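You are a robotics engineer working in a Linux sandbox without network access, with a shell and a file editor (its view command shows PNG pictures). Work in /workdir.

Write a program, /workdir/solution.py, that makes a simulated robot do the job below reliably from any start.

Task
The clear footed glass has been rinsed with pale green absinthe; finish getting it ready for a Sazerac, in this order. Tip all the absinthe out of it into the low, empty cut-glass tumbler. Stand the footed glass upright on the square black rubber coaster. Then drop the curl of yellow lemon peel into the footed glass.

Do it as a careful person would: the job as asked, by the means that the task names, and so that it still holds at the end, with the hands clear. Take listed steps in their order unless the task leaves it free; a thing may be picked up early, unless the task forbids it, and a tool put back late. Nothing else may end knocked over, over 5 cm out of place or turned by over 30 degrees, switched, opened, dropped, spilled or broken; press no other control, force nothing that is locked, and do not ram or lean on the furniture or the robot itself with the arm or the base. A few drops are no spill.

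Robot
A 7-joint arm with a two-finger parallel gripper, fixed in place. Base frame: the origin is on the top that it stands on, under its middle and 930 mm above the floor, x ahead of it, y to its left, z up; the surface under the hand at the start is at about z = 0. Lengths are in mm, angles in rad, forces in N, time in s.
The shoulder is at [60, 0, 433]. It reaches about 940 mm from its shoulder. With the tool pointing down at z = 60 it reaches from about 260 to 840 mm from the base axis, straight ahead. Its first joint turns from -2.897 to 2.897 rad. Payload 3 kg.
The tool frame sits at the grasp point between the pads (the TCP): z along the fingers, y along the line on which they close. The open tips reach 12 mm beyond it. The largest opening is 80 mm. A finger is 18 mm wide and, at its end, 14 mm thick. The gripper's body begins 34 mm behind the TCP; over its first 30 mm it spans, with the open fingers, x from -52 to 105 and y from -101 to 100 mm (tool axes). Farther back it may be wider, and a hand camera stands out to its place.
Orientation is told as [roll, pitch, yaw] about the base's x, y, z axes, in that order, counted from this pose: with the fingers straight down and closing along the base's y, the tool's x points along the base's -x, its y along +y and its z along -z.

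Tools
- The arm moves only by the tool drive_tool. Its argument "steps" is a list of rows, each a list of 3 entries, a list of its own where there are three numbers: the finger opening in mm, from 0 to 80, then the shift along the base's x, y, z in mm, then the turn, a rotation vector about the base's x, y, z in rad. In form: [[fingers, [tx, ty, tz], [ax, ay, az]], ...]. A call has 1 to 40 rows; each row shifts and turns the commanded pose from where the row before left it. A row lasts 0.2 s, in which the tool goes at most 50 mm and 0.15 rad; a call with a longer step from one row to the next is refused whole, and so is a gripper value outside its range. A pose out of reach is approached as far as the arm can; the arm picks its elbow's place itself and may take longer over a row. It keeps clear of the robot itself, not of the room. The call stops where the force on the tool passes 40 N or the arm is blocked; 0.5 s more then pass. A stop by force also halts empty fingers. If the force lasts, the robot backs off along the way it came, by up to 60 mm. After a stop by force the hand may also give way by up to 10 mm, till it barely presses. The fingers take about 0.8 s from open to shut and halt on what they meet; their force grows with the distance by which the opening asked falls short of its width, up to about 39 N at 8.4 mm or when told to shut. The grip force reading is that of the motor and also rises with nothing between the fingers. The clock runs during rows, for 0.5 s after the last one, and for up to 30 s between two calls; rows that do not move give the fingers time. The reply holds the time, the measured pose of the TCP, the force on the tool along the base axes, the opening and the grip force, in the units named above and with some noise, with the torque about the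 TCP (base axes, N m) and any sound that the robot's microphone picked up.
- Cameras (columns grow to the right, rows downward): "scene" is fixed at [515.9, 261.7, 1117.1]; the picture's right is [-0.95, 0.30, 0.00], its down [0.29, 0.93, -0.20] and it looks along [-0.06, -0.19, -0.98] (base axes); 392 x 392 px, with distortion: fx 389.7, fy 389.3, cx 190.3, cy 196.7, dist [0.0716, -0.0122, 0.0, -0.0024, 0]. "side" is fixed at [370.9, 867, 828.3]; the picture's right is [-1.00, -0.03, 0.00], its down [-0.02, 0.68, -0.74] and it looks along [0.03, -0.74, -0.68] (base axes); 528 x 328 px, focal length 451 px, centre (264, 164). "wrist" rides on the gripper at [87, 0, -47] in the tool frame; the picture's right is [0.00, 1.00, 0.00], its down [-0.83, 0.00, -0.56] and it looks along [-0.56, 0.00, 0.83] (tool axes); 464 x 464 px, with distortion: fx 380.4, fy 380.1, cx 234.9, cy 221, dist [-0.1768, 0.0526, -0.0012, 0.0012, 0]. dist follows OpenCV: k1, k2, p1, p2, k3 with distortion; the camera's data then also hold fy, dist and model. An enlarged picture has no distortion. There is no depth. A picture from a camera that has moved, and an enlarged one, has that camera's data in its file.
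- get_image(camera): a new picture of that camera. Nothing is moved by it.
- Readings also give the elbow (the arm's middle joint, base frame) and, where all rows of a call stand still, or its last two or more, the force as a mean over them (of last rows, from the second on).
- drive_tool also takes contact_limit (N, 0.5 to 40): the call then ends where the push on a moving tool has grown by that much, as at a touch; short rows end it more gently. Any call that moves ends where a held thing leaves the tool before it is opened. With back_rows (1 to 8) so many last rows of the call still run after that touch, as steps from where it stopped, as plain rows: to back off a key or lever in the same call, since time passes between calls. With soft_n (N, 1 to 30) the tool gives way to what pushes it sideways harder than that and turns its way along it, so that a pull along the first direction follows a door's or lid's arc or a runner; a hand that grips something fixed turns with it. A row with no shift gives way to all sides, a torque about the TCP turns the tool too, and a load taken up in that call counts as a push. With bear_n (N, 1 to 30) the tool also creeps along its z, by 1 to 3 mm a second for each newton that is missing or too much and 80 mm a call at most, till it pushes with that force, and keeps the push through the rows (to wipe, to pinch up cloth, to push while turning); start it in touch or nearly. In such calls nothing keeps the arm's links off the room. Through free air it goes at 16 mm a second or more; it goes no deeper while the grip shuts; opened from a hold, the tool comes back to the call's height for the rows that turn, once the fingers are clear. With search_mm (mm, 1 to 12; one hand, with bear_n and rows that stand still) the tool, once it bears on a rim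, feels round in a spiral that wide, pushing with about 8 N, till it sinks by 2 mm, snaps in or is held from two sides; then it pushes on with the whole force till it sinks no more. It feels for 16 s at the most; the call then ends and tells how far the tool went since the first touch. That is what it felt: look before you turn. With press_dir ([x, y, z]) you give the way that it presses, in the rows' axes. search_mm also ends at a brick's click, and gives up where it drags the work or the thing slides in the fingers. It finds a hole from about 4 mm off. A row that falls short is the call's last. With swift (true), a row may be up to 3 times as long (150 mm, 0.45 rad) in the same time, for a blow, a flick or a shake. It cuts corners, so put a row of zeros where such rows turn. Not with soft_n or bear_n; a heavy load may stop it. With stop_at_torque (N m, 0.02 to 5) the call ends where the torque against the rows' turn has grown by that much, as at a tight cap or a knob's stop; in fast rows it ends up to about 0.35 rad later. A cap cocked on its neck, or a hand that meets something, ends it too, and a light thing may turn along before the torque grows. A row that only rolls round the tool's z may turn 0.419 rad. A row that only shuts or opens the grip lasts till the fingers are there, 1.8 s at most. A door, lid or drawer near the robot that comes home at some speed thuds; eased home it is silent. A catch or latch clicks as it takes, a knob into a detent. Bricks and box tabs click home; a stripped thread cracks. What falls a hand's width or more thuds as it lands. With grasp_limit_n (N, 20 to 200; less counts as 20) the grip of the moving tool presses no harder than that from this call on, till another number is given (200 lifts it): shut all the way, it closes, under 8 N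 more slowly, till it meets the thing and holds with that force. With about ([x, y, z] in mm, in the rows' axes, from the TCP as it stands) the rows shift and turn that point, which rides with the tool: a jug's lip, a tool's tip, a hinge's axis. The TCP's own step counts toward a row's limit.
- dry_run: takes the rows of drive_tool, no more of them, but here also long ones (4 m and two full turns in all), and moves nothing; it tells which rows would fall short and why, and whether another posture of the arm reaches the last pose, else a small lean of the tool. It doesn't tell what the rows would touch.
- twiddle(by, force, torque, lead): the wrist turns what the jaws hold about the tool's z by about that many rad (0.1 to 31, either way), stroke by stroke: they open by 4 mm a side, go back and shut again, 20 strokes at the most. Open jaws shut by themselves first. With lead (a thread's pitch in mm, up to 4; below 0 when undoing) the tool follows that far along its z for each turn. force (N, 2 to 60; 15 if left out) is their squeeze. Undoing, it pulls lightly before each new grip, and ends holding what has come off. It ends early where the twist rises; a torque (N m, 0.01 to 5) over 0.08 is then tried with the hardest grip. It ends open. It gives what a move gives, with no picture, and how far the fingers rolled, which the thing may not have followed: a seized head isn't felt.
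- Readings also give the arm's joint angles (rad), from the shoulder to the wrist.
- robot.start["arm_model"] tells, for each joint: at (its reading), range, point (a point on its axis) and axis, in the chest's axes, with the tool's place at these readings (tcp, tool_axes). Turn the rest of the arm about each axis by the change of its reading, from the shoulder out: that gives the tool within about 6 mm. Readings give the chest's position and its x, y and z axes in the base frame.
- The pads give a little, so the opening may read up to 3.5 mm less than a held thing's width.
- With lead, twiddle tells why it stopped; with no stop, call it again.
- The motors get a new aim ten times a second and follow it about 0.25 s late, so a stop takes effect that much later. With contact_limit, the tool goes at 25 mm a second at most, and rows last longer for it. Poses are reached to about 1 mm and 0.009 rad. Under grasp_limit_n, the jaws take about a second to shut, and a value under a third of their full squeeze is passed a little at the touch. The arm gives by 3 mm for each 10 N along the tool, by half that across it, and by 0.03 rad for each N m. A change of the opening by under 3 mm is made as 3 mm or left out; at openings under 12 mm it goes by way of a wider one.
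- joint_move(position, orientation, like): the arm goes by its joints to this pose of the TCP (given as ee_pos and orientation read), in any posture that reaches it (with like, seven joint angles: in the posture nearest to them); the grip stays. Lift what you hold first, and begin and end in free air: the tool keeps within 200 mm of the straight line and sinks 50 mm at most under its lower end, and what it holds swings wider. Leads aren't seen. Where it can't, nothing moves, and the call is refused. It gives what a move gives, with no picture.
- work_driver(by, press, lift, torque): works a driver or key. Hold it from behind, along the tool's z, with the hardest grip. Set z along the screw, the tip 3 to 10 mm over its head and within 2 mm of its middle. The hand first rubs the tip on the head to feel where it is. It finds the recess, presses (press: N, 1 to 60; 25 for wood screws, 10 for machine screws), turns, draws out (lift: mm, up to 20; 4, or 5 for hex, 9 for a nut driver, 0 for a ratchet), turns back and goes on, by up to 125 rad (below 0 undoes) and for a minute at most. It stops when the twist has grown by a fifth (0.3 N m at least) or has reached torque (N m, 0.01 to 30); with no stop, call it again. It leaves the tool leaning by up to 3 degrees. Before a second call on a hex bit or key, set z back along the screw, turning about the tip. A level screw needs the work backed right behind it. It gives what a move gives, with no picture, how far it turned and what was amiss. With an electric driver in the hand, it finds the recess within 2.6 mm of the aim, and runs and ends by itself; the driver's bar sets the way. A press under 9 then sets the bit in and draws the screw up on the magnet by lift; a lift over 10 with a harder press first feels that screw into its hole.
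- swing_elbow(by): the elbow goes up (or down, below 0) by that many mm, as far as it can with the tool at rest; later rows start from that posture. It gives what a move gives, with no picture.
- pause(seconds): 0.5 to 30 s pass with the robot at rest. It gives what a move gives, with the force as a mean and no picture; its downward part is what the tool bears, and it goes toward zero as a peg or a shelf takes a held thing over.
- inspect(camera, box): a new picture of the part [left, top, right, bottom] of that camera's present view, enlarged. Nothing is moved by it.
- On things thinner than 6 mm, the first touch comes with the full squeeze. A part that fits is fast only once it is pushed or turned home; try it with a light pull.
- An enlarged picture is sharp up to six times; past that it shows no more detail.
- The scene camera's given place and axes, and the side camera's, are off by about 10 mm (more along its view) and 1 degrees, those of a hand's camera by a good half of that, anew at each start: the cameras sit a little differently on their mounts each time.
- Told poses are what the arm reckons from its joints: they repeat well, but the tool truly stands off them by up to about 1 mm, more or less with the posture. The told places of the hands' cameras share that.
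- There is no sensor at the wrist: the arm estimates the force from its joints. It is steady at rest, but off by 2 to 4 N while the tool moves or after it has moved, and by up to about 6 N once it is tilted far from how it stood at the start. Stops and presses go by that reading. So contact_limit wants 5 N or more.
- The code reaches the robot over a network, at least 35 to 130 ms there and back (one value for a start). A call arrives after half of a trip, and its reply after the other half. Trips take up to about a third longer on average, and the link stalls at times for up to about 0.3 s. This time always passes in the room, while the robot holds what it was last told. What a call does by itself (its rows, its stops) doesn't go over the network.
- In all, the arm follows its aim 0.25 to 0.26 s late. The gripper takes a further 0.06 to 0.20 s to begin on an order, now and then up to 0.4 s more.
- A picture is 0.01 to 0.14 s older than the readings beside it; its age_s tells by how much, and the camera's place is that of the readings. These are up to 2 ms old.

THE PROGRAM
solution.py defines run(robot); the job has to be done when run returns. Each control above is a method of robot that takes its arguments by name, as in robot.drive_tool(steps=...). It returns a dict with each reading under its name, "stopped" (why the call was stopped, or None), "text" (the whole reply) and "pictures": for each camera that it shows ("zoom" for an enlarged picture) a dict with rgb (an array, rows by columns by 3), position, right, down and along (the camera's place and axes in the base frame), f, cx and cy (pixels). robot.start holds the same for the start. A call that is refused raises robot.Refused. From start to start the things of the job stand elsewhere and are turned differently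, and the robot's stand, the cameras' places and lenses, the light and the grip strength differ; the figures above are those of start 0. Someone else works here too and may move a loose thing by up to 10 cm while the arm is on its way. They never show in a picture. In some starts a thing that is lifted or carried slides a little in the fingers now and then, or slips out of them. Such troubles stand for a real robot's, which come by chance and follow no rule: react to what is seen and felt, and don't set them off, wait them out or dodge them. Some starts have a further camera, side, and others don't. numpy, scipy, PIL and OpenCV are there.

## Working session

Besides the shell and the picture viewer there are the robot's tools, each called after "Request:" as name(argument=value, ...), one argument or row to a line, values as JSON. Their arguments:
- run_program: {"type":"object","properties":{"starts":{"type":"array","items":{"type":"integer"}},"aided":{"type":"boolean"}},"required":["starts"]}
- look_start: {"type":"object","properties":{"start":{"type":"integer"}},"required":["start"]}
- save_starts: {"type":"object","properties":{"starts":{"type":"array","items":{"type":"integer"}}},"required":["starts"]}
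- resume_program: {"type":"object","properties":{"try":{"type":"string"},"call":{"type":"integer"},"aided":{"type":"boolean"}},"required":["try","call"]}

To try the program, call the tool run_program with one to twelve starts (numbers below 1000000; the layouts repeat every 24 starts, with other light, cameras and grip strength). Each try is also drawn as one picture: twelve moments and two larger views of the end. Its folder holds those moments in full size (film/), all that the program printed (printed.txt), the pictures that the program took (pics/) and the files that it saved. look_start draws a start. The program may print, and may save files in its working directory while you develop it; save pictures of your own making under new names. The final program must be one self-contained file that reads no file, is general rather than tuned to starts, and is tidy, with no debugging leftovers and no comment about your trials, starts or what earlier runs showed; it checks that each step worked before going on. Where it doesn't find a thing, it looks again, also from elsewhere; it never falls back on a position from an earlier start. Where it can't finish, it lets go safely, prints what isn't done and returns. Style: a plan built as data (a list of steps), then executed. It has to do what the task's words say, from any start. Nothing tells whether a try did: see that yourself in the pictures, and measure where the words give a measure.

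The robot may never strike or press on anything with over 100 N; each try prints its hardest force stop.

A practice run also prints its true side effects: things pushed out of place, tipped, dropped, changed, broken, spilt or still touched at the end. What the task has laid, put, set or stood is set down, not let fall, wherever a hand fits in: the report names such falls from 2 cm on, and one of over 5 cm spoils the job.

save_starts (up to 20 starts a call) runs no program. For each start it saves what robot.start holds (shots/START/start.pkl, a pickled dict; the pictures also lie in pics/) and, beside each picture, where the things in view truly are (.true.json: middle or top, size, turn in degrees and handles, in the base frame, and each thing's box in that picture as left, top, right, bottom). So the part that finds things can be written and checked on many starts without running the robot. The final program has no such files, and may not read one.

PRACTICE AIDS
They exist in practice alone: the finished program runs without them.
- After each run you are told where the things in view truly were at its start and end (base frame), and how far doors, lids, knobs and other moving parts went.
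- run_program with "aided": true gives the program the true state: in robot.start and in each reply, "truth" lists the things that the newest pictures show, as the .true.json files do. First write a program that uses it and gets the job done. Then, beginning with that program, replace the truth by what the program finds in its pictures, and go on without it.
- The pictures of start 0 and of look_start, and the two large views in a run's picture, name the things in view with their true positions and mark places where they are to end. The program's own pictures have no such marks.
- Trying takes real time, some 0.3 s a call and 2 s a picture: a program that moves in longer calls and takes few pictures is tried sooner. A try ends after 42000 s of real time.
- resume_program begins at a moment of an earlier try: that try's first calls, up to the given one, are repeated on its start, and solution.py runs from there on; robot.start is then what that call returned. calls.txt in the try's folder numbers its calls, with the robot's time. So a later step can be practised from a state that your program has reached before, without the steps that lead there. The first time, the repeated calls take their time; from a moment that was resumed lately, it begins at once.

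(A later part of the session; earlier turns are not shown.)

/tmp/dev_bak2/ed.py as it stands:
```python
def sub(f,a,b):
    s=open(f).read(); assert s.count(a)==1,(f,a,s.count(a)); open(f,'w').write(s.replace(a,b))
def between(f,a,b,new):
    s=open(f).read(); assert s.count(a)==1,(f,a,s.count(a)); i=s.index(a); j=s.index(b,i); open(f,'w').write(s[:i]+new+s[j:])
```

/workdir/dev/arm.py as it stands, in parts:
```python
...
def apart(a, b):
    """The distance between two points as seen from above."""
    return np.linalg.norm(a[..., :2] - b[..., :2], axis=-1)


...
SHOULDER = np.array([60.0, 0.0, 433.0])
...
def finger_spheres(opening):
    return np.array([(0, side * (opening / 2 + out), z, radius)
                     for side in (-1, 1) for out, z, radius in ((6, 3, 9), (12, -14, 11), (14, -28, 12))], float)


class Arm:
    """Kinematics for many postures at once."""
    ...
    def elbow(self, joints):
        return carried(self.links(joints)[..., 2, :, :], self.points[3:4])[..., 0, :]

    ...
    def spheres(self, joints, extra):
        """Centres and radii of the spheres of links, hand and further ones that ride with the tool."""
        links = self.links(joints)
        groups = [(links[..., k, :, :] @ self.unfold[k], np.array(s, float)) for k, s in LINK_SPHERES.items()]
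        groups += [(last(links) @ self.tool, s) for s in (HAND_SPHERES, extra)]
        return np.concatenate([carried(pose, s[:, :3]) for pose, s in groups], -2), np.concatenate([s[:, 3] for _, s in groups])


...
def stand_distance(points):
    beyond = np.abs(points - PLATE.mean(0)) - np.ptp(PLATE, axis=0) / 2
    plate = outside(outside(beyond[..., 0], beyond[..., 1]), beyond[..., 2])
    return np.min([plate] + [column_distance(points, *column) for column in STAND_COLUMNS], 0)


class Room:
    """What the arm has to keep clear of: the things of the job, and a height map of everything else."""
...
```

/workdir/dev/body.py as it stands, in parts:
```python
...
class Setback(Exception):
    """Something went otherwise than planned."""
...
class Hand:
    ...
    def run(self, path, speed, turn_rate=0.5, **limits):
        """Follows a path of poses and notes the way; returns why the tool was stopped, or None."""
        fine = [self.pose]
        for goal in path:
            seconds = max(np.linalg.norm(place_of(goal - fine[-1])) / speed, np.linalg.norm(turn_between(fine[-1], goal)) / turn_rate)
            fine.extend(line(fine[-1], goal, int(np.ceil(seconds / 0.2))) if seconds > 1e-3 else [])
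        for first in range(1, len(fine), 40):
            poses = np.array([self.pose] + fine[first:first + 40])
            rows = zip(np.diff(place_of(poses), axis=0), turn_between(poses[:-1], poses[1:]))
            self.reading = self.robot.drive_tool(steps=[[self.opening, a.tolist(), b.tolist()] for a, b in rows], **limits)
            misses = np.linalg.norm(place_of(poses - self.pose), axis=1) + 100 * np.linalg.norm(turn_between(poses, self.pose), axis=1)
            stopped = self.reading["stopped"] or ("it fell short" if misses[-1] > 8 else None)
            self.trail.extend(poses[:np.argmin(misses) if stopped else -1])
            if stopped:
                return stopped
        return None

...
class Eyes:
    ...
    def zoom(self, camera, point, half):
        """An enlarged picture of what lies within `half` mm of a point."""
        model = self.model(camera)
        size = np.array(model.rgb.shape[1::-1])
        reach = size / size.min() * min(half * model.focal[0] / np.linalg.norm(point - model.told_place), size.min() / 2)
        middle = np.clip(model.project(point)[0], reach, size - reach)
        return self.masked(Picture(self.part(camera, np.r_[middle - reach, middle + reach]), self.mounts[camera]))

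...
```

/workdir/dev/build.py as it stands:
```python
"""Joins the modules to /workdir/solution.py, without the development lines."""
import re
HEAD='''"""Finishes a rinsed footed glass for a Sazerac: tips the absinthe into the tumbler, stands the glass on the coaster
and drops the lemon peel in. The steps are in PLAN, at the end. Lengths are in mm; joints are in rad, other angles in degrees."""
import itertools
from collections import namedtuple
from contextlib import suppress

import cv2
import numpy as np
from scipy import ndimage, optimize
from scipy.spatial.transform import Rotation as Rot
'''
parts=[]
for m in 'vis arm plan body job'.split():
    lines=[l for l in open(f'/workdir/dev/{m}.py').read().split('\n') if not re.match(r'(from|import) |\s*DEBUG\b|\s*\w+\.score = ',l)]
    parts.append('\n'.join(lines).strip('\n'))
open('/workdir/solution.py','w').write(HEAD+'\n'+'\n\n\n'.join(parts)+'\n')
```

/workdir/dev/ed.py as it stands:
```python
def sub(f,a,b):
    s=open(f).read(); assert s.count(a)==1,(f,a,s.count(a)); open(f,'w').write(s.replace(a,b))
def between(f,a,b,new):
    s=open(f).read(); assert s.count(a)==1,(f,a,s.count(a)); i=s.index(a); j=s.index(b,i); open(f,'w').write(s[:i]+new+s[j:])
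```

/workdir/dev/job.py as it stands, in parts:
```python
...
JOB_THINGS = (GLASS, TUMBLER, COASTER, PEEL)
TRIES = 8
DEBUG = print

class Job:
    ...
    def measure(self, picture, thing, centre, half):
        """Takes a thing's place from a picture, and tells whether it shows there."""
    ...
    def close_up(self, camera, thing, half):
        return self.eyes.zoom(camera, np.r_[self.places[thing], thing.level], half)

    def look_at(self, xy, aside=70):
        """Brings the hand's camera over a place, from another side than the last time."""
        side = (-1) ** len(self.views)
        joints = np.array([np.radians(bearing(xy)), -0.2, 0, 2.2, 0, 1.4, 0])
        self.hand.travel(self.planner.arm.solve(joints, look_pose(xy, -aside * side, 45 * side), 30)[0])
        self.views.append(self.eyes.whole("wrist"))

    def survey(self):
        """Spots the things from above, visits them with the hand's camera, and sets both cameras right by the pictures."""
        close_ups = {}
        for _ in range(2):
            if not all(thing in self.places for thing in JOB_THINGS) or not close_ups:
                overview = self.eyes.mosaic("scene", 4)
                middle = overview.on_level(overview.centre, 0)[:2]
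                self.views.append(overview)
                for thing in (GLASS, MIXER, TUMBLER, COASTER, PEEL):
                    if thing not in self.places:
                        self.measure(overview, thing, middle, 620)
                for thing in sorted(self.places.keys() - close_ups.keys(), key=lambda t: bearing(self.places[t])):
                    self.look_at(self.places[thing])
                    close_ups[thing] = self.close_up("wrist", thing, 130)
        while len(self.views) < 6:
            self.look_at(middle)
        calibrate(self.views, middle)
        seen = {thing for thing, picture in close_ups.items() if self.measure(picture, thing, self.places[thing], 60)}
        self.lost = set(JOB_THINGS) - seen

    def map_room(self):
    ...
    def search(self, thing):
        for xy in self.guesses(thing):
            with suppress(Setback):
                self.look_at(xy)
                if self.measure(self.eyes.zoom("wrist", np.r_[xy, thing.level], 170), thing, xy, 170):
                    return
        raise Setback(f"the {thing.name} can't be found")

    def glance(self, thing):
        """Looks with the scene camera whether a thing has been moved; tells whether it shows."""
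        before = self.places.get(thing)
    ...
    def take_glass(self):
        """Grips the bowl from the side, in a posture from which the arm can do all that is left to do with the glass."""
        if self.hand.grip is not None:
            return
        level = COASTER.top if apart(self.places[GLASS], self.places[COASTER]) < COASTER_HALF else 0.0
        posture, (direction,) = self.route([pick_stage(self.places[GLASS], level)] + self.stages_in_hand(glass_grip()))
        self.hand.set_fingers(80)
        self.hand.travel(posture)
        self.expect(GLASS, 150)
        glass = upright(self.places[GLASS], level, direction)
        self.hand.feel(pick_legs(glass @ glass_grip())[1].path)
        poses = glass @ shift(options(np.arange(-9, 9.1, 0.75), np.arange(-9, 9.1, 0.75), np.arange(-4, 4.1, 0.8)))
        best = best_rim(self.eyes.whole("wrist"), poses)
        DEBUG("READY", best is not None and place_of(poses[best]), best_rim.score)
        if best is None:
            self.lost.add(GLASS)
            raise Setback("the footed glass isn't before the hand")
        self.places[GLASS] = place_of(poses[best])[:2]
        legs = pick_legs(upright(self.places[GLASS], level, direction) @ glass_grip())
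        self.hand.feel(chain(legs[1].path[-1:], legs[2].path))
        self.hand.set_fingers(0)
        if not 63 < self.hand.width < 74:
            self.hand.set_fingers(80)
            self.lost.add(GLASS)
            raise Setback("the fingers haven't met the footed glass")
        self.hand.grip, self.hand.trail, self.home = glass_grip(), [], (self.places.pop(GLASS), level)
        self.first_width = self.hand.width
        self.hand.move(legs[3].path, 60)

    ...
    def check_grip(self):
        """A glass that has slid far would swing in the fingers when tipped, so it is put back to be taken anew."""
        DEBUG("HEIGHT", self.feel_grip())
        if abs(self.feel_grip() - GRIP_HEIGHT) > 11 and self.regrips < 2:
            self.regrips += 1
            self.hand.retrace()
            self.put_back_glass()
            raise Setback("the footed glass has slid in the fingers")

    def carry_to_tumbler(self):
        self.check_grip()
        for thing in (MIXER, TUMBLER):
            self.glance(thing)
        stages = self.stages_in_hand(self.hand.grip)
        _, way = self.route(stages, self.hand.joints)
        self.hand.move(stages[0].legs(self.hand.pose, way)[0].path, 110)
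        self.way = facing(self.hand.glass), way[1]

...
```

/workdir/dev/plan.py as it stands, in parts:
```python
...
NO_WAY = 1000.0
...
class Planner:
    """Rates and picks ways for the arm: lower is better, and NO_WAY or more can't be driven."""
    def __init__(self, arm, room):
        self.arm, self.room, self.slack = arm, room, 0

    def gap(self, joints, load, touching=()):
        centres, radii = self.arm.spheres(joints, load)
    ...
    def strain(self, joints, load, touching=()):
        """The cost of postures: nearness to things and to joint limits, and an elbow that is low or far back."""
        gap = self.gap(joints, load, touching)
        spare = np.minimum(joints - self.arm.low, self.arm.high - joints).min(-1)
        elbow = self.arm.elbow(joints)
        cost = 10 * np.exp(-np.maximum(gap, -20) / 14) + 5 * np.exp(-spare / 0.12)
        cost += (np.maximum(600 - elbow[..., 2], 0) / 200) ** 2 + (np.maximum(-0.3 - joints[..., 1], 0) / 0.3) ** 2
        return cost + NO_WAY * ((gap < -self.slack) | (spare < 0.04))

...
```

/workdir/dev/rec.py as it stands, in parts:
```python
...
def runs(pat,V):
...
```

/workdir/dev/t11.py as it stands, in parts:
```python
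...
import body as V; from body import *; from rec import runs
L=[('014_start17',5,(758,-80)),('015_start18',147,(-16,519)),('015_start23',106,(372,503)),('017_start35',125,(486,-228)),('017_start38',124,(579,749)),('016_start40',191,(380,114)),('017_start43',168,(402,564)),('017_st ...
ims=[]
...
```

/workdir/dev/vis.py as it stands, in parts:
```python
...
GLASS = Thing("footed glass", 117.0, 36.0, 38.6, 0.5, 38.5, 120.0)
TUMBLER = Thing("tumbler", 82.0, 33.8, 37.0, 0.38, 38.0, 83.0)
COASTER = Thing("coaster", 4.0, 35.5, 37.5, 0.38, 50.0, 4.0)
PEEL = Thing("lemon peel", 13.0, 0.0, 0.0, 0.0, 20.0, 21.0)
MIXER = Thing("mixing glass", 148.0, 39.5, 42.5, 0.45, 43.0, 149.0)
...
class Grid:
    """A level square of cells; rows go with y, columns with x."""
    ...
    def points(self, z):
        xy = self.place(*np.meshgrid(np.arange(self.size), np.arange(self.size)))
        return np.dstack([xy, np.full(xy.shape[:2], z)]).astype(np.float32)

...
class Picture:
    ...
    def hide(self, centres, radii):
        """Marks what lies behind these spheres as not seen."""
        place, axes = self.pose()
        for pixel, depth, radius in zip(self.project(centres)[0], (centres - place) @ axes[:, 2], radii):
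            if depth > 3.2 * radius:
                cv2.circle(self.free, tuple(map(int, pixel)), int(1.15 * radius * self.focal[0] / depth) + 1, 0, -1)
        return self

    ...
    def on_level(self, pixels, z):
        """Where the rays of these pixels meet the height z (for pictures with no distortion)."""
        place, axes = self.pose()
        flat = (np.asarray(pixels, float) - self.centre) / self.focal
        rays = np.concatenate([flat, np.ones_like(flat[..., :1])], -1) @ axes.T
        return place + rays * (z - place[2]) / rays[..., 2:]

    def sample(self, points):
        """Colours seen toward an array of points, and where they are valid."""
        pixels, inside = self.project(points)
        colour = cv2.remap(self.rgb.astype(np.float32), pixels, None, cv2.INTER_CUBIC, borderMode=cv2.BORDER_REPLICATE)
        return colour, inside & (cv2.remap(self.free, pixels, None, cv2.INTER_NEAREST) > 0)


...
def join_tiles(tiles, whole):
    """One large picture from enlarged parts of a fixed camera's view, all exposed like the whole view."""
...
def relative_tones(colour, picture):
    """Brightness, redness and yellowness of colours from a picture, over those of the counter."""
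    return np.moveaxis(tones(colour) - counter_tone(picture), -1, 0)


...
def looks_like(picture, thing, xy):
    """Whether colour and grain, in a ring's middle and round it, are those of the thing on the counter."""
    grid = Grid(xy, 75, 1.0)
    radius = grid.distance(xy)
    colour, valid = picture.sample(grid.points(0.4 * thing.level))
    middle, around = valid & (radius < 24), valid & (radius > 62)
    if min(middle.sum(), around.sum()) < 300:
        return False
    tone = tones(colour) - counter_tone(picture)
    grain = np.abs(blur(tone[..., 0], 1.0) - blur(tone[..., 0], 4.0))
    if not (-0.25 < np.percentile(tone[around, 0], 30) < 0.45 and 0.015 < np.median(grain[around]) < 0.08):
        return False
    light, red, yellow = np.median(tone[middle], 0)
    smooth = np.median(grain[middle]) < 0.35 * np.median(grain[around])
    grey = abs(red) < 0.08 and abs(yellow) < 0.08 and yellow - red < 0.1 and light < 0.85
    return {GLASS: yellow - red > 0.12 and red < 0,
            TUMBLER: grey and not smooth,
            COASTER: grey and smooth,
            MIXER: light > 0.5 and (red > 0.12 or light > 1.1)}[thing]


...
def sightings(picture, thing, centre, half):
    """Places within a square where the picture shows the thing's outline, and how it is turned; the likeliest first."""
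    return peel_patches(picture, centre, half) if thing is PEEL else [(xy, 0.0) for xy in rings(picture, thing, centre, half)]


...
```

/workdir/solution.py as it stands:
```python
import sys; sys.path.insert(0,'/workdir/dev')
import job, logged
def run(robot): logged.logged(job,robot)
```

View /workdir/pics/m.png

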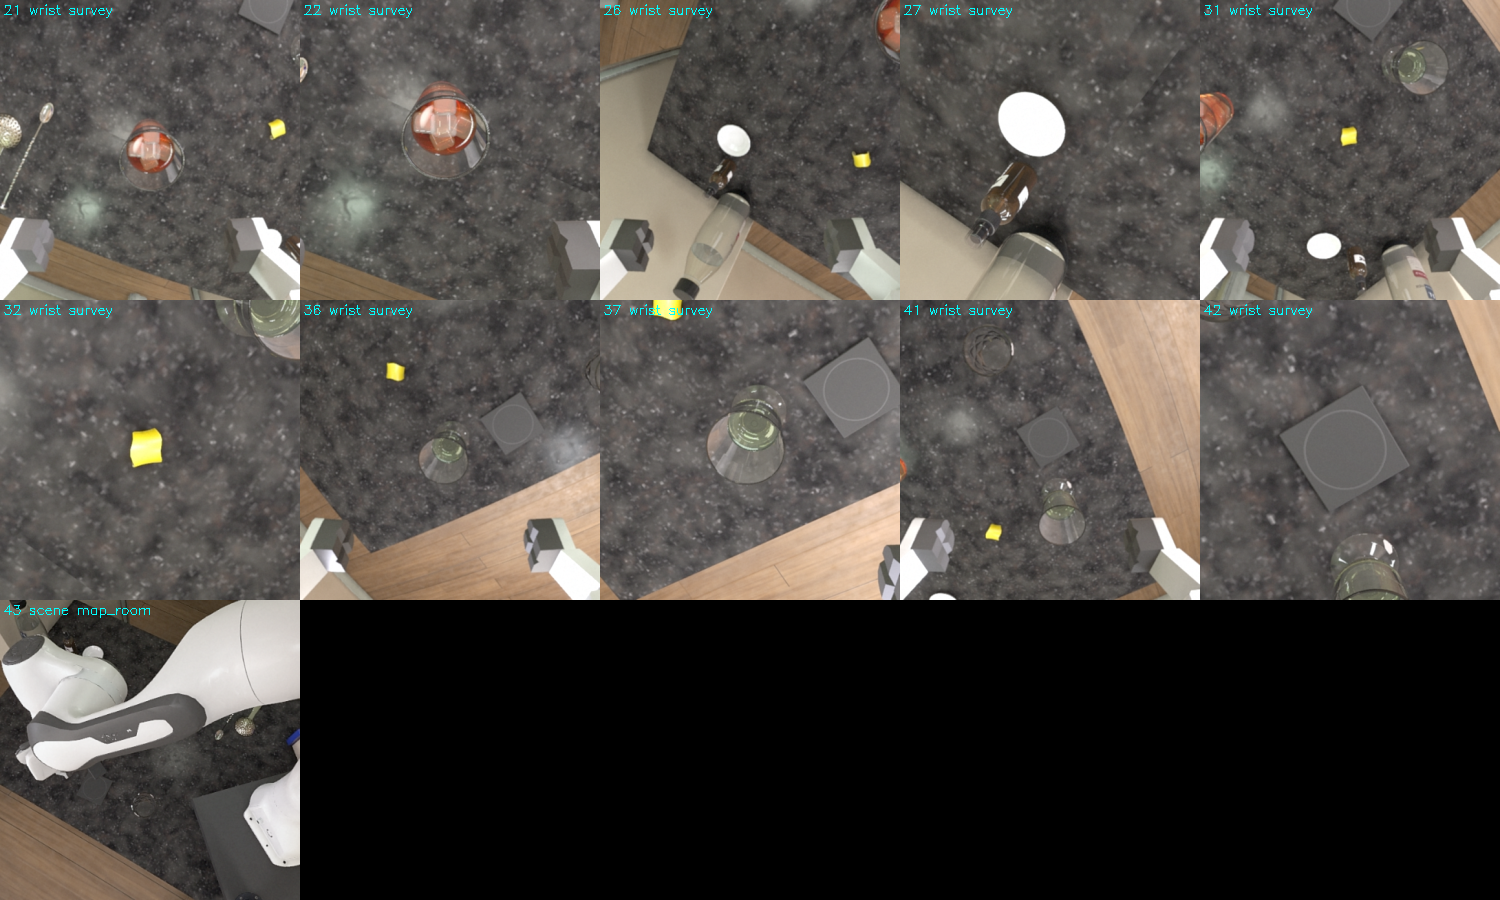

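```bash
cd /workdir; python3 - <<'E'
import sys; sys.path.insert(0,'dev')
from ed import *
sub('dev/vis.py','picture.sample(grid.points(0.4 * thing.level))','picture.sample(grid.points(thing.level * (1.0 if thing is TUMBLER else 0.4)))')
sub('dev/job.py','''        seen = {thing for thing, picture in close_ups.items() if self.measure(picture, thing, self.places[thing], 60)}
        self.lost = set(JOB_THINGS) - seen
''','''        self.lost = set(JOB_THINGS) - {thing for thing, picture in close_ups.items() if self.confirm(picture, thing)}

    def confirm(self, picture, thing):
        """Whether a close picture and a view from elsewhere agree on a thing's place, which they don't for a ring at another height."""
        others = [view for view in self.views if np.linalg.norm(view.told_place - picture.told_place) > 100]
        return self.measure(picture, thing, self.places[thing], 60) and any(sightings(v, thing, self.places[thing], 6) for v in others)
''')
sub('dev/job.py','''                if self.measure(self.eyes.zoom("wrist", np.r_[xy, thing.level], 170), thing, xy, 170):
                    return
''','''                if self.measure(self.eyes.zoom("wrist", np.r_[xy, thing.level], 170), thing, xy, 170):
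                    self.lost.add(thing)
                    self.look_at(self.places[thing])
                    if self.measure(self.close_up("wrist", thing, 130), thing, self.places[thing], 6):
                        return
''')
sub('dev/job.py','''            return
        level = COASTER.top if''','''            return
        for thing in (MIXER, TUMBLER):
            self.glance(thing)
        level = COASTER.top if''')
sub('dev/plan.py','''        self.arm, self.room, self.slack = arm, room, 0
''','''        self.arm, self.room, self.slack = arm, room, 0
        self.shunned = []  # postures in which the arm has met something
''')
sub('dev/plan.py','''        """The cost of postures: nearness to things and to joint limits, and an elbow that is low or far back."""''','''        """The cost of postures: nearness to things, joint limits and shunned postures, and an elbow that is low or far back."""''')
sub('dev/plan.py','''        return cost + NO_WAY * ((gap <''','''        cost += sum(12 * np.exp(-np.sum((joints - shunned) ** 2, -1) / 0.4) for shunned in self.shunned)
        return cost + NO_WAY * ((gap <''')
sub('dev/body.py','''        if stopped:
            raise Setback(f"the hand was stopped ({stopped})")''','''        if stopped:
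            self.planner.shunned.append(self.joints)
            raise Setback(f"the hand was stopped ({stopped})")''')
E
cat > dev/t12.py <<'E'
"""Survey replay: all candidates in the overview that pass looks_like, and the agreement of other views."""
import sys; sys.path.insert(0,'/workdir/dev')
import body as V; from body import *; from rec import runs
from multiprocessing import Pool
import glob,os
TH=dict(G=GLASS,T=TUMBLER,C=COASTER,M=MIXER,P=PEEL)
def one(name):
  for s,D in runs(name,V):
    C=D['calls']; T={}
    for c in C:
        for k,t in c['T'].items(): T.setdefault(k,np.array(t['centre'][:2]))
    pl=Planner(Arm(C[0]),Room()); m=D['mounts']['scene']
    def mask(p,c):
        j=np.array(c['joint angles']); p.hide(*pl.arm.spheres(j,finger_spheres(c['grip_width']))); return p.hide(np.linspace(SHOULDER,pl.arm.elbow(j),5),[75]*5)
    ov=mask(join_tiles([c['pictures']['zoom'] for c in C[2:18]],C[1]['pic']),C[1]); mid=ov.on_level(ov.centre,0)[:2]
    W=[mask(c['pic'],c) for c in C if c['cam']=='wrist' and c['name']=='get_image' and c['who'][0]=='survey']
    Zm=[mask(c['pic'],c) for c in C if c['cam']=='wrist' and c['name']=='inspect' and c['who'][0]=='survey']
    out=[]
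    for k,th in TH.items():
        if k not in T: continue
        F=[xy for xy,_ in sightings(ov,th,mid,620) if stand_distance(np.r_[xy,80])>-10 and apart(xy,SHOULDER)<950 and (th is PEEL or looks_like(ov,th,xy))]
        o=k+':'+''.join('+' if apart(xy,T[k])<10 else f"[FP{xy.round()}]" for xy in F)
        if not any(apart(xy,T[k])<10 for xy in F): o+='MISS'+('' if ov.sample(np.r_[T[k],th.level][None,None]+np.zeros((2,2,3)))[1].all() else '(hid)')
        z=min(Zm,key=lambda p:apart(p.on_level(np.array(p.rgb.shape[:2])/2,th.level),T[k]))
        o+=f" z{int(bool(sightings(z,th,T[k],6)))}{int(th is PEEL or looks_like(z,th,T[k]))} w{sum(bool(sightings(v,th,T[k],6)) for v in W if np.linalg.norm(v.told_place-z.told_place)>100)}"
        out.append(o)
    return f"{s} "+' | '.join(out)
if __name__=='__main__':
    cv2.setNumThreads(1)
    names=sorted({os.path.basename(os.path.dirname(f)).split('start')[1]:os.path.basename(os.path.dirname(f)) for f in sorted(glob.glob('/workdir/runs/'+sys.argv[1]+'/d.pkl'))}.values())
    with Pool(4) as p:
        for r in p.map(one,names): print(r)
E
nproc; time python3 dev/t12.py '01[1-9]*'
```

```text
2
0 G:+ z11 w1 | T:+ z11 w0 | C:+ z11 w3 | M:+ z11 w1 | P:+ z11 w2
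1 G:+ z11 w3 | T:+ z11 w0 | C:+ z11 w3 | M:+ z11 w1 | P:+ z11 w4
3 G:+ z11 w2 | T:+ z11 w1 | C:+ z11 w4 | M:+ z11 w0 | P:+ z11 w3
4 G:+ z11 w1 | T:+ z11 w0 | C:+ z11 w0 | M:+ z11 w0 | P:+ z11 w1
5 G:+ z11 w1 | T:+ z11 w0 | C:+ z11 w3 | M:+ z11 w0 | P:+ z11 w2
6 G:+ z11 w0 | T:+[FP[ 522. -200.]] z11 w1 | C:+ z11 w2 | M:+ z11 w0 | P:+ z11 w2
7 G:+ z11 w3 | T:+ z11 w0 | C:+ z11 w3 | M:+ z11 w0 | P:+ z11 w2
10 G:+ z11 w0 | T:+ z11 w1 | C:+ z11 w3 | M:+ z11 w1 | P:+ z11 w2
13 G:+ z11 w1 | T:+[FP[ 265. -364.]] z11 w1 | C:+ z11 w1 | M:+ z11 w0 | P:[FP[503. 449.]]MISS z11 w3
15 G:+ z11 w1 | T:+ z11 w1 | C:MISS(hid) z11 w1 | M:MISS(hid) z00 w0 | P:+ z11 w1
2 G:+ z11 w1 | T:+ z11 w0 | C:+ z11 w2 | M:+ z11 w1 | P:+ z11 w2
8 G:+ z11 w1 | T:+[FP[642. -40.]] z11 w0 | C:+[FP[  96. -158.]] z11 w0 | M:+ z11 w0 | P:+ z11 w1
9 G:+ z11 w0 | T:+[FP[ 530. -173.]] z11 w1 | C:+ z11 w2 | M:+[FP[213. 174.]] z11 w0 | P:+ z11 w1
11 G:+ z11 w0 | T:+[FP[318. 342.]] z11 w0 | C:+ z11 w2 | M:+[FP[ 809. -286.]] z11 w0 | P:+ z11 w1
12 G:+ z11 w2 | T:+ z11 w0 | C:MISS z11 w2 | M:+ z11 w0 | P:+ z11 w1
14 G:+ z11 w1 | T:[FP[422.  -6.]]+ z11 w0 | C:+ z11 w2 | M:+ z11 w1 | P:+ z11 w1
16 G:+ z11 w0 | T:+[FP[ 846. -355.]][FP[ 450. -380.]] z11 w0 | C:+ z11 w2 | M:+ z11 w1 | P:+ z11 w3
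17 G:+ z11 w1 | T:[FP[ 300. -255.]]+ z11 w0 | C:+ z11 w3 | M:+ z11 w0 | P:+ z11 w2
19 G:+ z11 w0 | T:+ z11 w0 | C:+ z11 w3 | M:+ z11 w1 | P:+ z11 w2
20 G:+ z11 w0 | T:+ z11 w1 | C:+ z11 w2 | M:+ z11 w1 | P:+ z11 w1
22 G:+ z11 w1 | T:+ z11 w0 | C:+ z11 w3 | M:MISS(hid) z00 w0 | P:+ z11 w1
24 G:+ z11 w2 | T:+ z11 w0 | C:+ z11 w3 | M:+[FP[836. 415.]] z11 w1 | P:+ z11 w2
18 G:+ z11 w1 | T:+ z11 w0 | C:+[FP[ 31. 448.]] z11 w3 | M:+ z11 w0 | P:+ z11 w2
21 G:+ z11 w1 | T:+[FP[769. 166.]] z11 w1 | C:+ z11 w2 | M:+ z11 w0 | P:+ z11 w0
23 G:+ z11 w2 | T:+[FP[773. 559.]] z11 w1 | C:+ z11 w4 | M:+ z11 w0 | P:+ z11 w3
40 G:+ z11 w0 | T:+ z11 w0 | C:+ z11 w2 | M:+ z11 w0 | P:+ z11 w3
35 G:+ z11 w0 | T:+ z11 w0 | C:+ z11 w2 | M:+ z11 w0 | P:+ z11 w1
38 G:+ z11 w1 | T:[FP[420.  -6.]]+ z11 w0 | C:+ z11 w2 | M:+ z11 w1 | P:+ z11 w1
43 G:+ z11 w1 | T:+ z11 w0 | C:+ z11 w2 | M:+ z11 w0 | P:MISS z11 w1
44 G:+ z11 w0 | T:+ z11 w1 | C:+ z11 w2 | M:+ z10 w0 | P:+ z11 w1
45 G:+ z11 w1 | T:+[FP[-140.  482.]] z11 w0 | C:+ z11 w2 | M:+[FP[158. 520.]][FP[823. 426.]] z11 w0 | P:+ z11 w0
46 G:+ z11 w0 | T:+ z11 w1 | C:+ z11 w3 | M:+[FP[879. 436.]] z11 w1 | P:+ z11 w2
1011 G:+ z11 w1 | T:+[FP[399. 550.]][FP[772. 543.]] z00 w0 | C:+ z11 w2 | M:+ z11 w0 | P:+ z11 w3
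real	1m40.953s
user	2m59.831s
sys	0m16.347s
```

```bash
cd /workdir; cat > dev/t13.py <<'E'
import sys; sys.path.insert(0,'/workdir/dev')
import body as V; from body import *; from rec import runs
L=[('013_start13',(503,449),13),('013_start13','P',13),('017_start43','P',13),('014_start12','C',4),('019_start1011',(729,376),82),('019_start1011','T',82),('013_start8',(642,-40),82),('013_start8',(96,-158),4),('014_start16',(846,-355),82),('015_start21',(769,166),82),('015_start23',(773,559),82),('017_start45',(-140,482),82),('015_start18',(31,448),4),('014_start11',(318,342),82),('014_start16',(450,-380),82)]
ims=[]
for r,xy,z in L:
    for s,D in runs(r,V):
        C=D['calls']; ov=join_tiles([c['pictures']['zoom'] for c in C[2:18]],C[1]['pic'])
        if isinstance(xy,str): xy=C[18]['T'][xy]['centre'][:2]
        im=ov.sample(Grid(xy,90,0.65).points(z))[0].clip(0,255); im=(255*(im/255)**.7).astype(np.uint8); cv2.putText(im,f"{s} {np.round(xy)} {z}",(2,12),0,.45,(0,255,255)); ims.append(im)
while len(ims)%5: ims.append(ims[0]*0)
cv2.imwrite('/workdir/pics/m.png',np.vstack([np.hstack(ims[i:i+5]) for i in range(0,len(ims),5)])[...,::-1])
E
python3 dev/t13.py
```

```text
(no output)
```

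View /workdir/pics/m.png

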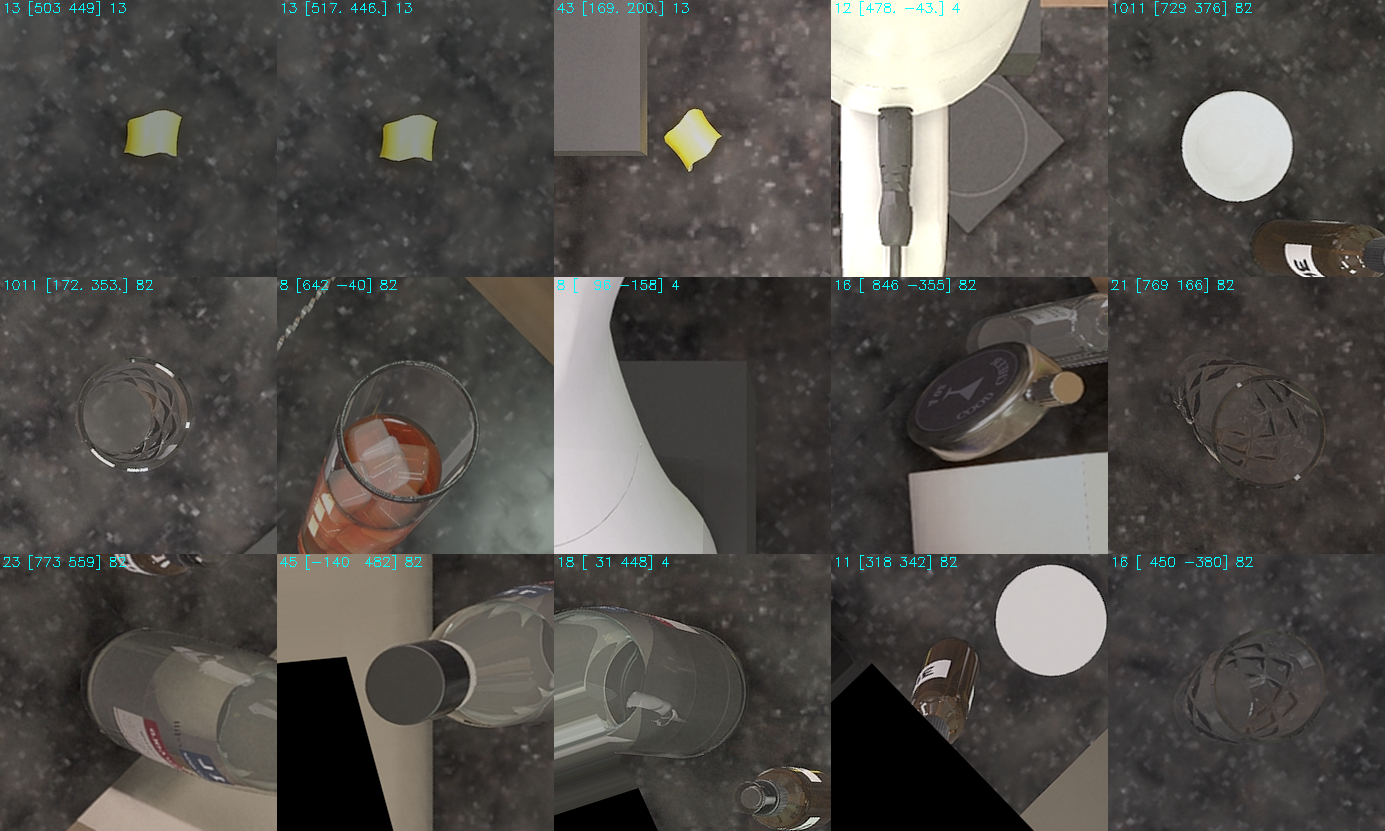

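```bash
cd /workdir; python3 - <<'E'
import sys; sys.path.insert(0,'dev')
from ed import *
sub('dev/vis.py','picture.sample(grid.points(thing.level * (1.0 if thing is TUMBLER else 0.4)))','picture.sample(grid.points(0.4 * thing.level))')
sub('dev/vis.py','''    return {GLASS: yellow - red > 0.12 and red < 0,
            TUMBLER: grey and not smooth,''','''    see_through = np.median(relative_tones(picture.sample(grid.points(thing.level))[0], picture)[0][radius < 24]) < 0.85
    return {GLASS: yellow - red > 0.12 and red < 0,
            TUMBLER: grey and see_through and not smooth,''')
E
python3 dev/t12.py '01[1-9]*' | grep -E "FP|MISS|z.0|z0" | sed -E 's/ \| [GCMP]:\+ z11 w[0-9]//g; s/ G:\+ z11 w[0-9]//'
```

```text
6 | T:+[FP[ 522. -200.]][FP[298. -92.]] z11 w1
13 | T:+[FP[ 344. -285.]][FP[331.  -5.]][FP[ 158. -322.]][FP[ 313. -316.]] z11 w1 | P:[FP[503. 449.]]MISS z11 w3
15 | T:+ z11 w1 | C:MISS(hid) z11 w1 | M:MISS(hid) z00 w0
8 | T:+[FP[ 271. -225.]] z11 w0 | C:+[FP[  96. -158.]] z11 w0
9 | T:+[FP[ 530. -173.]] z11 w1 | M:+[FP[213. 174.]] z11 w0
11 | T:+[FP[318. 342.]] z11 w0 | M:+[FP[ 809. -286.]] z11 w0
12 | T:+ z11 w0 | C:MISS z11 w2
16 | T:+[FP[ 243. -213.]][FP[ 846. -355.]][FP[ 450. -380.]] z11 w0
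17 | T:+[FP[ 313. -211.]] z11 w0
20 | T:+[FP[ 217. -321.]][FP[106. 291.]] z11 w1
22 | T:+ z11 w0 | M:MISS(hid) z00 w0
24 | T:+ z11 w0 | M:+[FP[836. 415.]] z11 w1
18 | T:+ z11 w0 | C:+[FP[ 31. 448.]] z11 w3
21 | T:+[FP[413.  88.]][FP[769. 166.]][FP[861. 348.]] z11 w1
23 | T:+[FP[773. 559.]] z11 w1
43 | T:+ z11 w0 | P:MISS z11 w1
44 | T:+[FP[ 201. -308.]] z11 w1 | M:+ z10 w0
45 | T:+[FP[-140.  482.]] z11 w0 | M:+[FP[158. 520.]][FP[823. 426.]] z11 w0
46 | T:+[FP[382. -35.]] z11 w1 | M:+[FP[879. 436.]] z11 w1
1011 | T:+[FP[772. 543.]][FP[359. 534.]] z00 w0
```

Request:
run_program(
  starts=[1011,1009,1014],
  aided=true,
)

```text
start 1011: the program ran to its end; ended at 176 s after 113 calls; force stops 0; side effects: none; picture: runs/020_start1011/film.png
truly, at the start (base frame, mm): footed glass middle [387.0, 544.0, 58.0], turned 19.0 degrees; cut-glass tumbler middle [172.0, 353.0, 42.0], turned -142.0 degrees; rubber coaster middle [283.0, 487.0, 2.0], turned 50.0 degrees; lemon peel middle [517.0, 446.0, 13.0]
truly, at the end (base frame, mm): footed glass middle [283.0, 488.0, 62.0], turned 151.0 degrees; cut-glass tumbler middle [172.0, 353.0, 42.0], turned -142.0 degrees; rubber coaster middle [283.0, 487.0, 2.0], turned 50.0 degrees; lemon peel middle [279.0, 493.0, 58.0]; ice cube middle [447.0, 207.0, 105.0], turned -97.0 degrees; mixing glass middle [448.0, 207.0, 75.0], turned -135.0 degrees
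truly, parts that move: atomiser button slides from 0 (shut) to 4 (open) mm: -0 at the start, -0 to -0 on the way, -0 at the end

start 1009: the program ran to its end; ended at 174 s after 112 calls; force stops 0; side effects: none; picture: runs/020_start1009/film.png
truly, at the start (base frame, mm): footed glass middle [393.0, 306.0, 58.0], turned -121.0 degrees; cut-glass tumbler middle [125.0, 388.0, 42.0], turned 69.0 degrees; rubber coaster middle [508.0, 148.0, 2.0], turned -138.0 degrees; lemon peel middle [446.0, 375.0, 13.0]; ice cube middle [429.0, 83.0, 105.0], turned -97.0 degrees; ice cube middle [422.0, 63.0, 90.0], turned -108.0 degrees; ice cube middle [409.0, 91.0, 91.0], turned 160.0 degrees; mixing glass middle [430.0, 84.0, 75.0], turned -135.0 degrees; bar spoon middle [341.0, -108.0, 8.0], turned 130.0 degrees
truly, at the end (base frame, mm): footed glass middle [510.0, 149.0, 62.0], turned -150.0 degrees; cut-glass tumbler middle [125.0, 388.0, 42.0], turned 69.0 degrees; rubber coaster middle [508.0, 148.0, 2.0], turned -138.0 degrees; lemon peel middle [507.0, 151.0, 58.0]; ice cube middle [429.0, 83.0, 105.0], turned -97.0 degrees; ice cube middle [409.0, 91.0, 91.0], turned 160.0 degrees; ice cube middle [422.0, 63.0, 90.0], turned -108.0 degrees; mixing glass middle [430.0, 84.0, 75.0], turned -135.0 degrees; bar spoon middle [341.0, -108.0, 8.0], turned 130.0 degrees
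truly, parts that move: second left bar cupboard drawer slides from 0 (shut) to 455 (open) mm: 0 at the start, 0 to 0 on the way, 0 at the end; atomiser button slides from 0 (shut) to 4 (open) mm: -0 at the start, -0 to -0 on the way, -0 at the end

start 1014: the program ran to its end; ended at 166 s after 113 calls; force stops 0; side effects: none; picture: runs/020_start1014/film.png
truly, at the start (base frame, mm): footed glass middle [287.0, -112.0, 58.0], turned -101.0 degrees; cut-glass tumbler middle [524.0, -211.0, 42.0], turned -16.0 degrees; rubber coaster middle [562.0, -40.0, 2.0], turned -144.0 degrees; lemon peel middle [261.0, 22.0, 13.0]; ice cube middle [610.0, 62.0, 105.0], turned -7.0 degrees; ice cube middle [603.0, 42.0, 91.0], turned -110.0 degrees; ice cube middle [630.0, 55.0, 90.0], turned -18.0 degrees; soda bottle cap middle [267.0, 432.0, 270.0], turned -45.0 degrees; mixing glass middle [610.0, 63.0, 75.0], turned -45.0 degrees; small white dish middle [438.0, 388.0, 10.0], turned -45.0 degrees; soda water bottle middle [267.0, 432.0, 140.0], turned -45.0 degrees; absinthe atomiser middle [366.0, 429.0, 53.0], turned -45.0 degrees
truly, at the end (base frame, mm): footed glass middle [564.0, -38.0, 62.0], turned -170.0 degrees; cut-glass tumbler middle [524.0, -211.0, 42.0], turned -16.0 degrees; rubber coaster middle [562.0, -40.0, 2.0], turned -144.0 degrees; lemon peel middle [556.0, -45.0, 57.0]; ice cube middle [610.0, 62.0, 105.0], turned -7.0 degrees; ice cube middle [630.0, 55.0, 90.0], turned -18.0 degrees; mixing glass middle [610.0, 63.0, 75.0], turned -45.0 degrees; bar spoon middle [745.0, -83.0, 8.0], turned -140.0 degrees; julep strainer middle [795.0, -117.0, 11.0], turned -49.0 degrees
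```

```bash
cd /workdir; cat > dev/lastpics.py <<'E'
"""python3 dev/lastpics.py 'glob': per try, the wrist picture after the pour, a view of the tumbler after it, and the last zoom."""
import sys,glob,json,cv2,numpy as np,re,os
ims=[]
for d in sorted(glob.glob('/workdir/runs/'+sys.argv[1]),key=lambda f:int(f.split('start')[1])):
    calls=[l.split() for l in open(d+'/calls.txt') if l[0].isdigit()]
    p=[int(c[0]) for c in calls if c[-1]=='pause']
    if not p: continue
    fs=sorted(glob.glob(d+'/pics/*.png')); num=lambda f:int(os.path.basename(f)[:3])
    before=[f for f in fs if num(f)<p[-1] and 'zoom' in f][-1]; after=[f for f in fs if num(f)>p[-1]][0]
    for f,t in((before,'before'),(after,'after'),([f for f in fs if 'zoom' in f][-1],'end')):
        im=cv2.resize((255*(cv2.imread(f)/255)**.8).astype(np.uint8),(250,250),interpolation=cv2.INTER_AREA); cv2.putText(im,d.split('start')[1]+' '+t,(3,14),0,.5,(0,255,255)); ims.append(im)
while len(ims)%6: ims.append(ims[0]*0)
cv2.imwrite('/workdir/pics/m.png',np.vstack([np.hstack(ims[i:i+6]) for i in range(0,len(ims),6)]))
E
python3 dev/lastpics.py '018*'
```

```text
(no output)
```

View /workdir/pics/m.png

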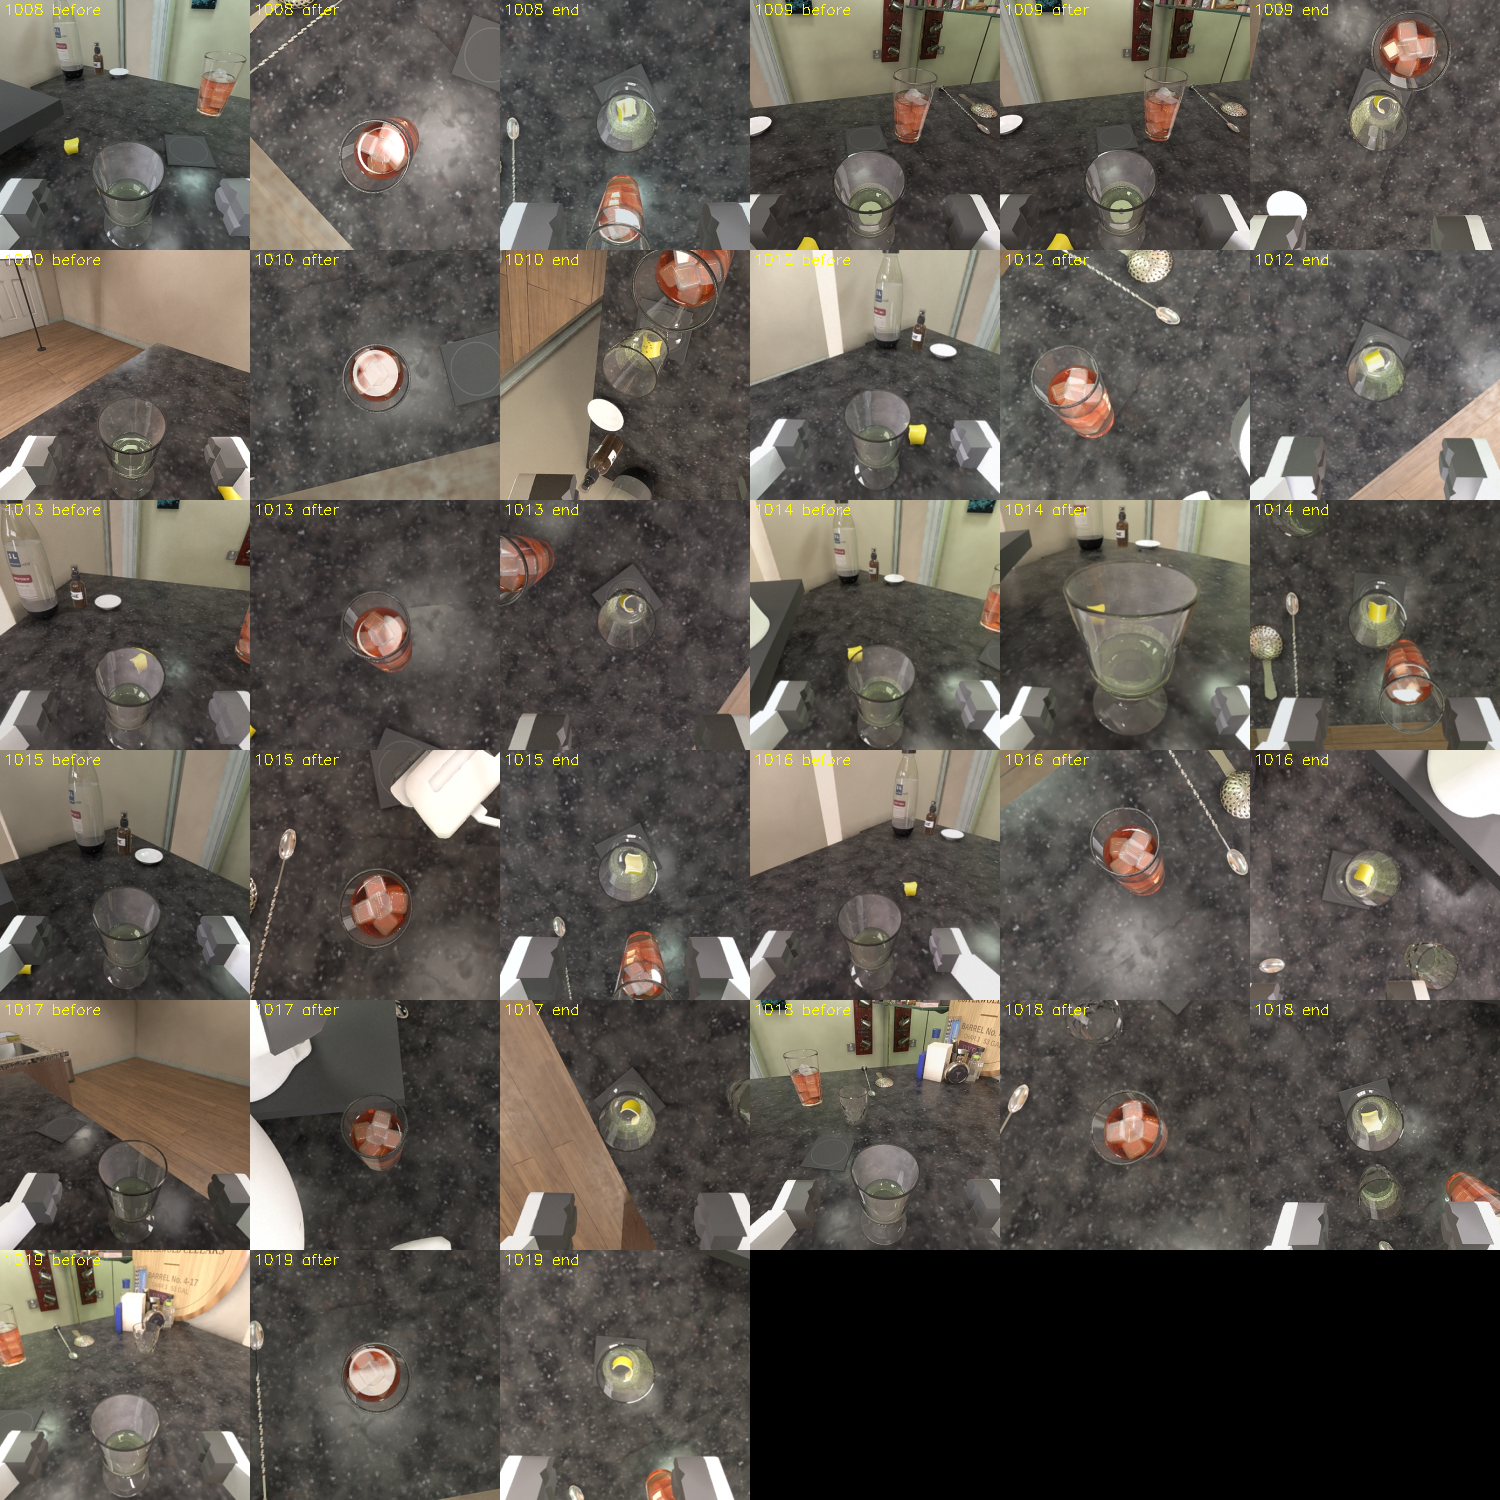

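```bash
cd /workdir; python3 - <<'E'
import sys; sys.path.insert(0,'dev')
from ed import *
sub('dev/job.py','self.regrips < 2','self.regrips < MOST_REGRIPS')
sub('dev/job.py','TRIES = 8\n','TRIES = 9\nMOST_REGRIPS = 4\n')
E
cat > dev/lastpics.py <<'E'
"""python3 dev/lastpics.py 'glob': per try, the wrist pictures before and after the pour, and the last zoom."""
import sys,glob,cv2,numpy as np
ims=[]
for d in sorted(glob.glob('/workdir/runs/'+sys.argv[1]),key=lambda f:int(f.split('start')[1])):
    calls=[l.split()[-1] for l in open(d+'/calls.txt') if l[0].isdigit()]
    if 'pause' not in calls: continue
    k=sum(c in('inspect','get_image') for c in calls[:len(calls)-calls[::-1].index('pause')])
    fs=[f for f in sorted(glob.glob(d+'/pics/*.png')) if '/000_' not in f]
    for f,t in((fs[k-1],'before'),(fs[k],'after'),([f for f in fs if 'zoom' in f][-1],'end')):
        im=cv2.imread(f)
        if t=='end': n=im.shape[0]; im=im[n//5:-n//5,n//5:-n//5]
        im=cv2.resize((255*(im/255)**.8).astype(np.uint8),(166,166),interpolation=cv2.INTER_AREA); cv2.putText(im,d.split('start')[1]+' '+t,(3,12),0,.4,(0,255,255)); ims.append(im)
while len(ims)%9: ims.append(ims[0]*0)
cv2.imwrite('/workdir/pics/m.png',np.vstack([np.hstack(ims[i:i+9]) for i in range(0,len(ims),9)]))
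E
python3 dev/lastpics.py '018*'; python3 dev/build.py; python3 -c "import ast;ast.parse(open('solution.py').read())"; wc -l solution.py
```

```text
1470 solution.py
```

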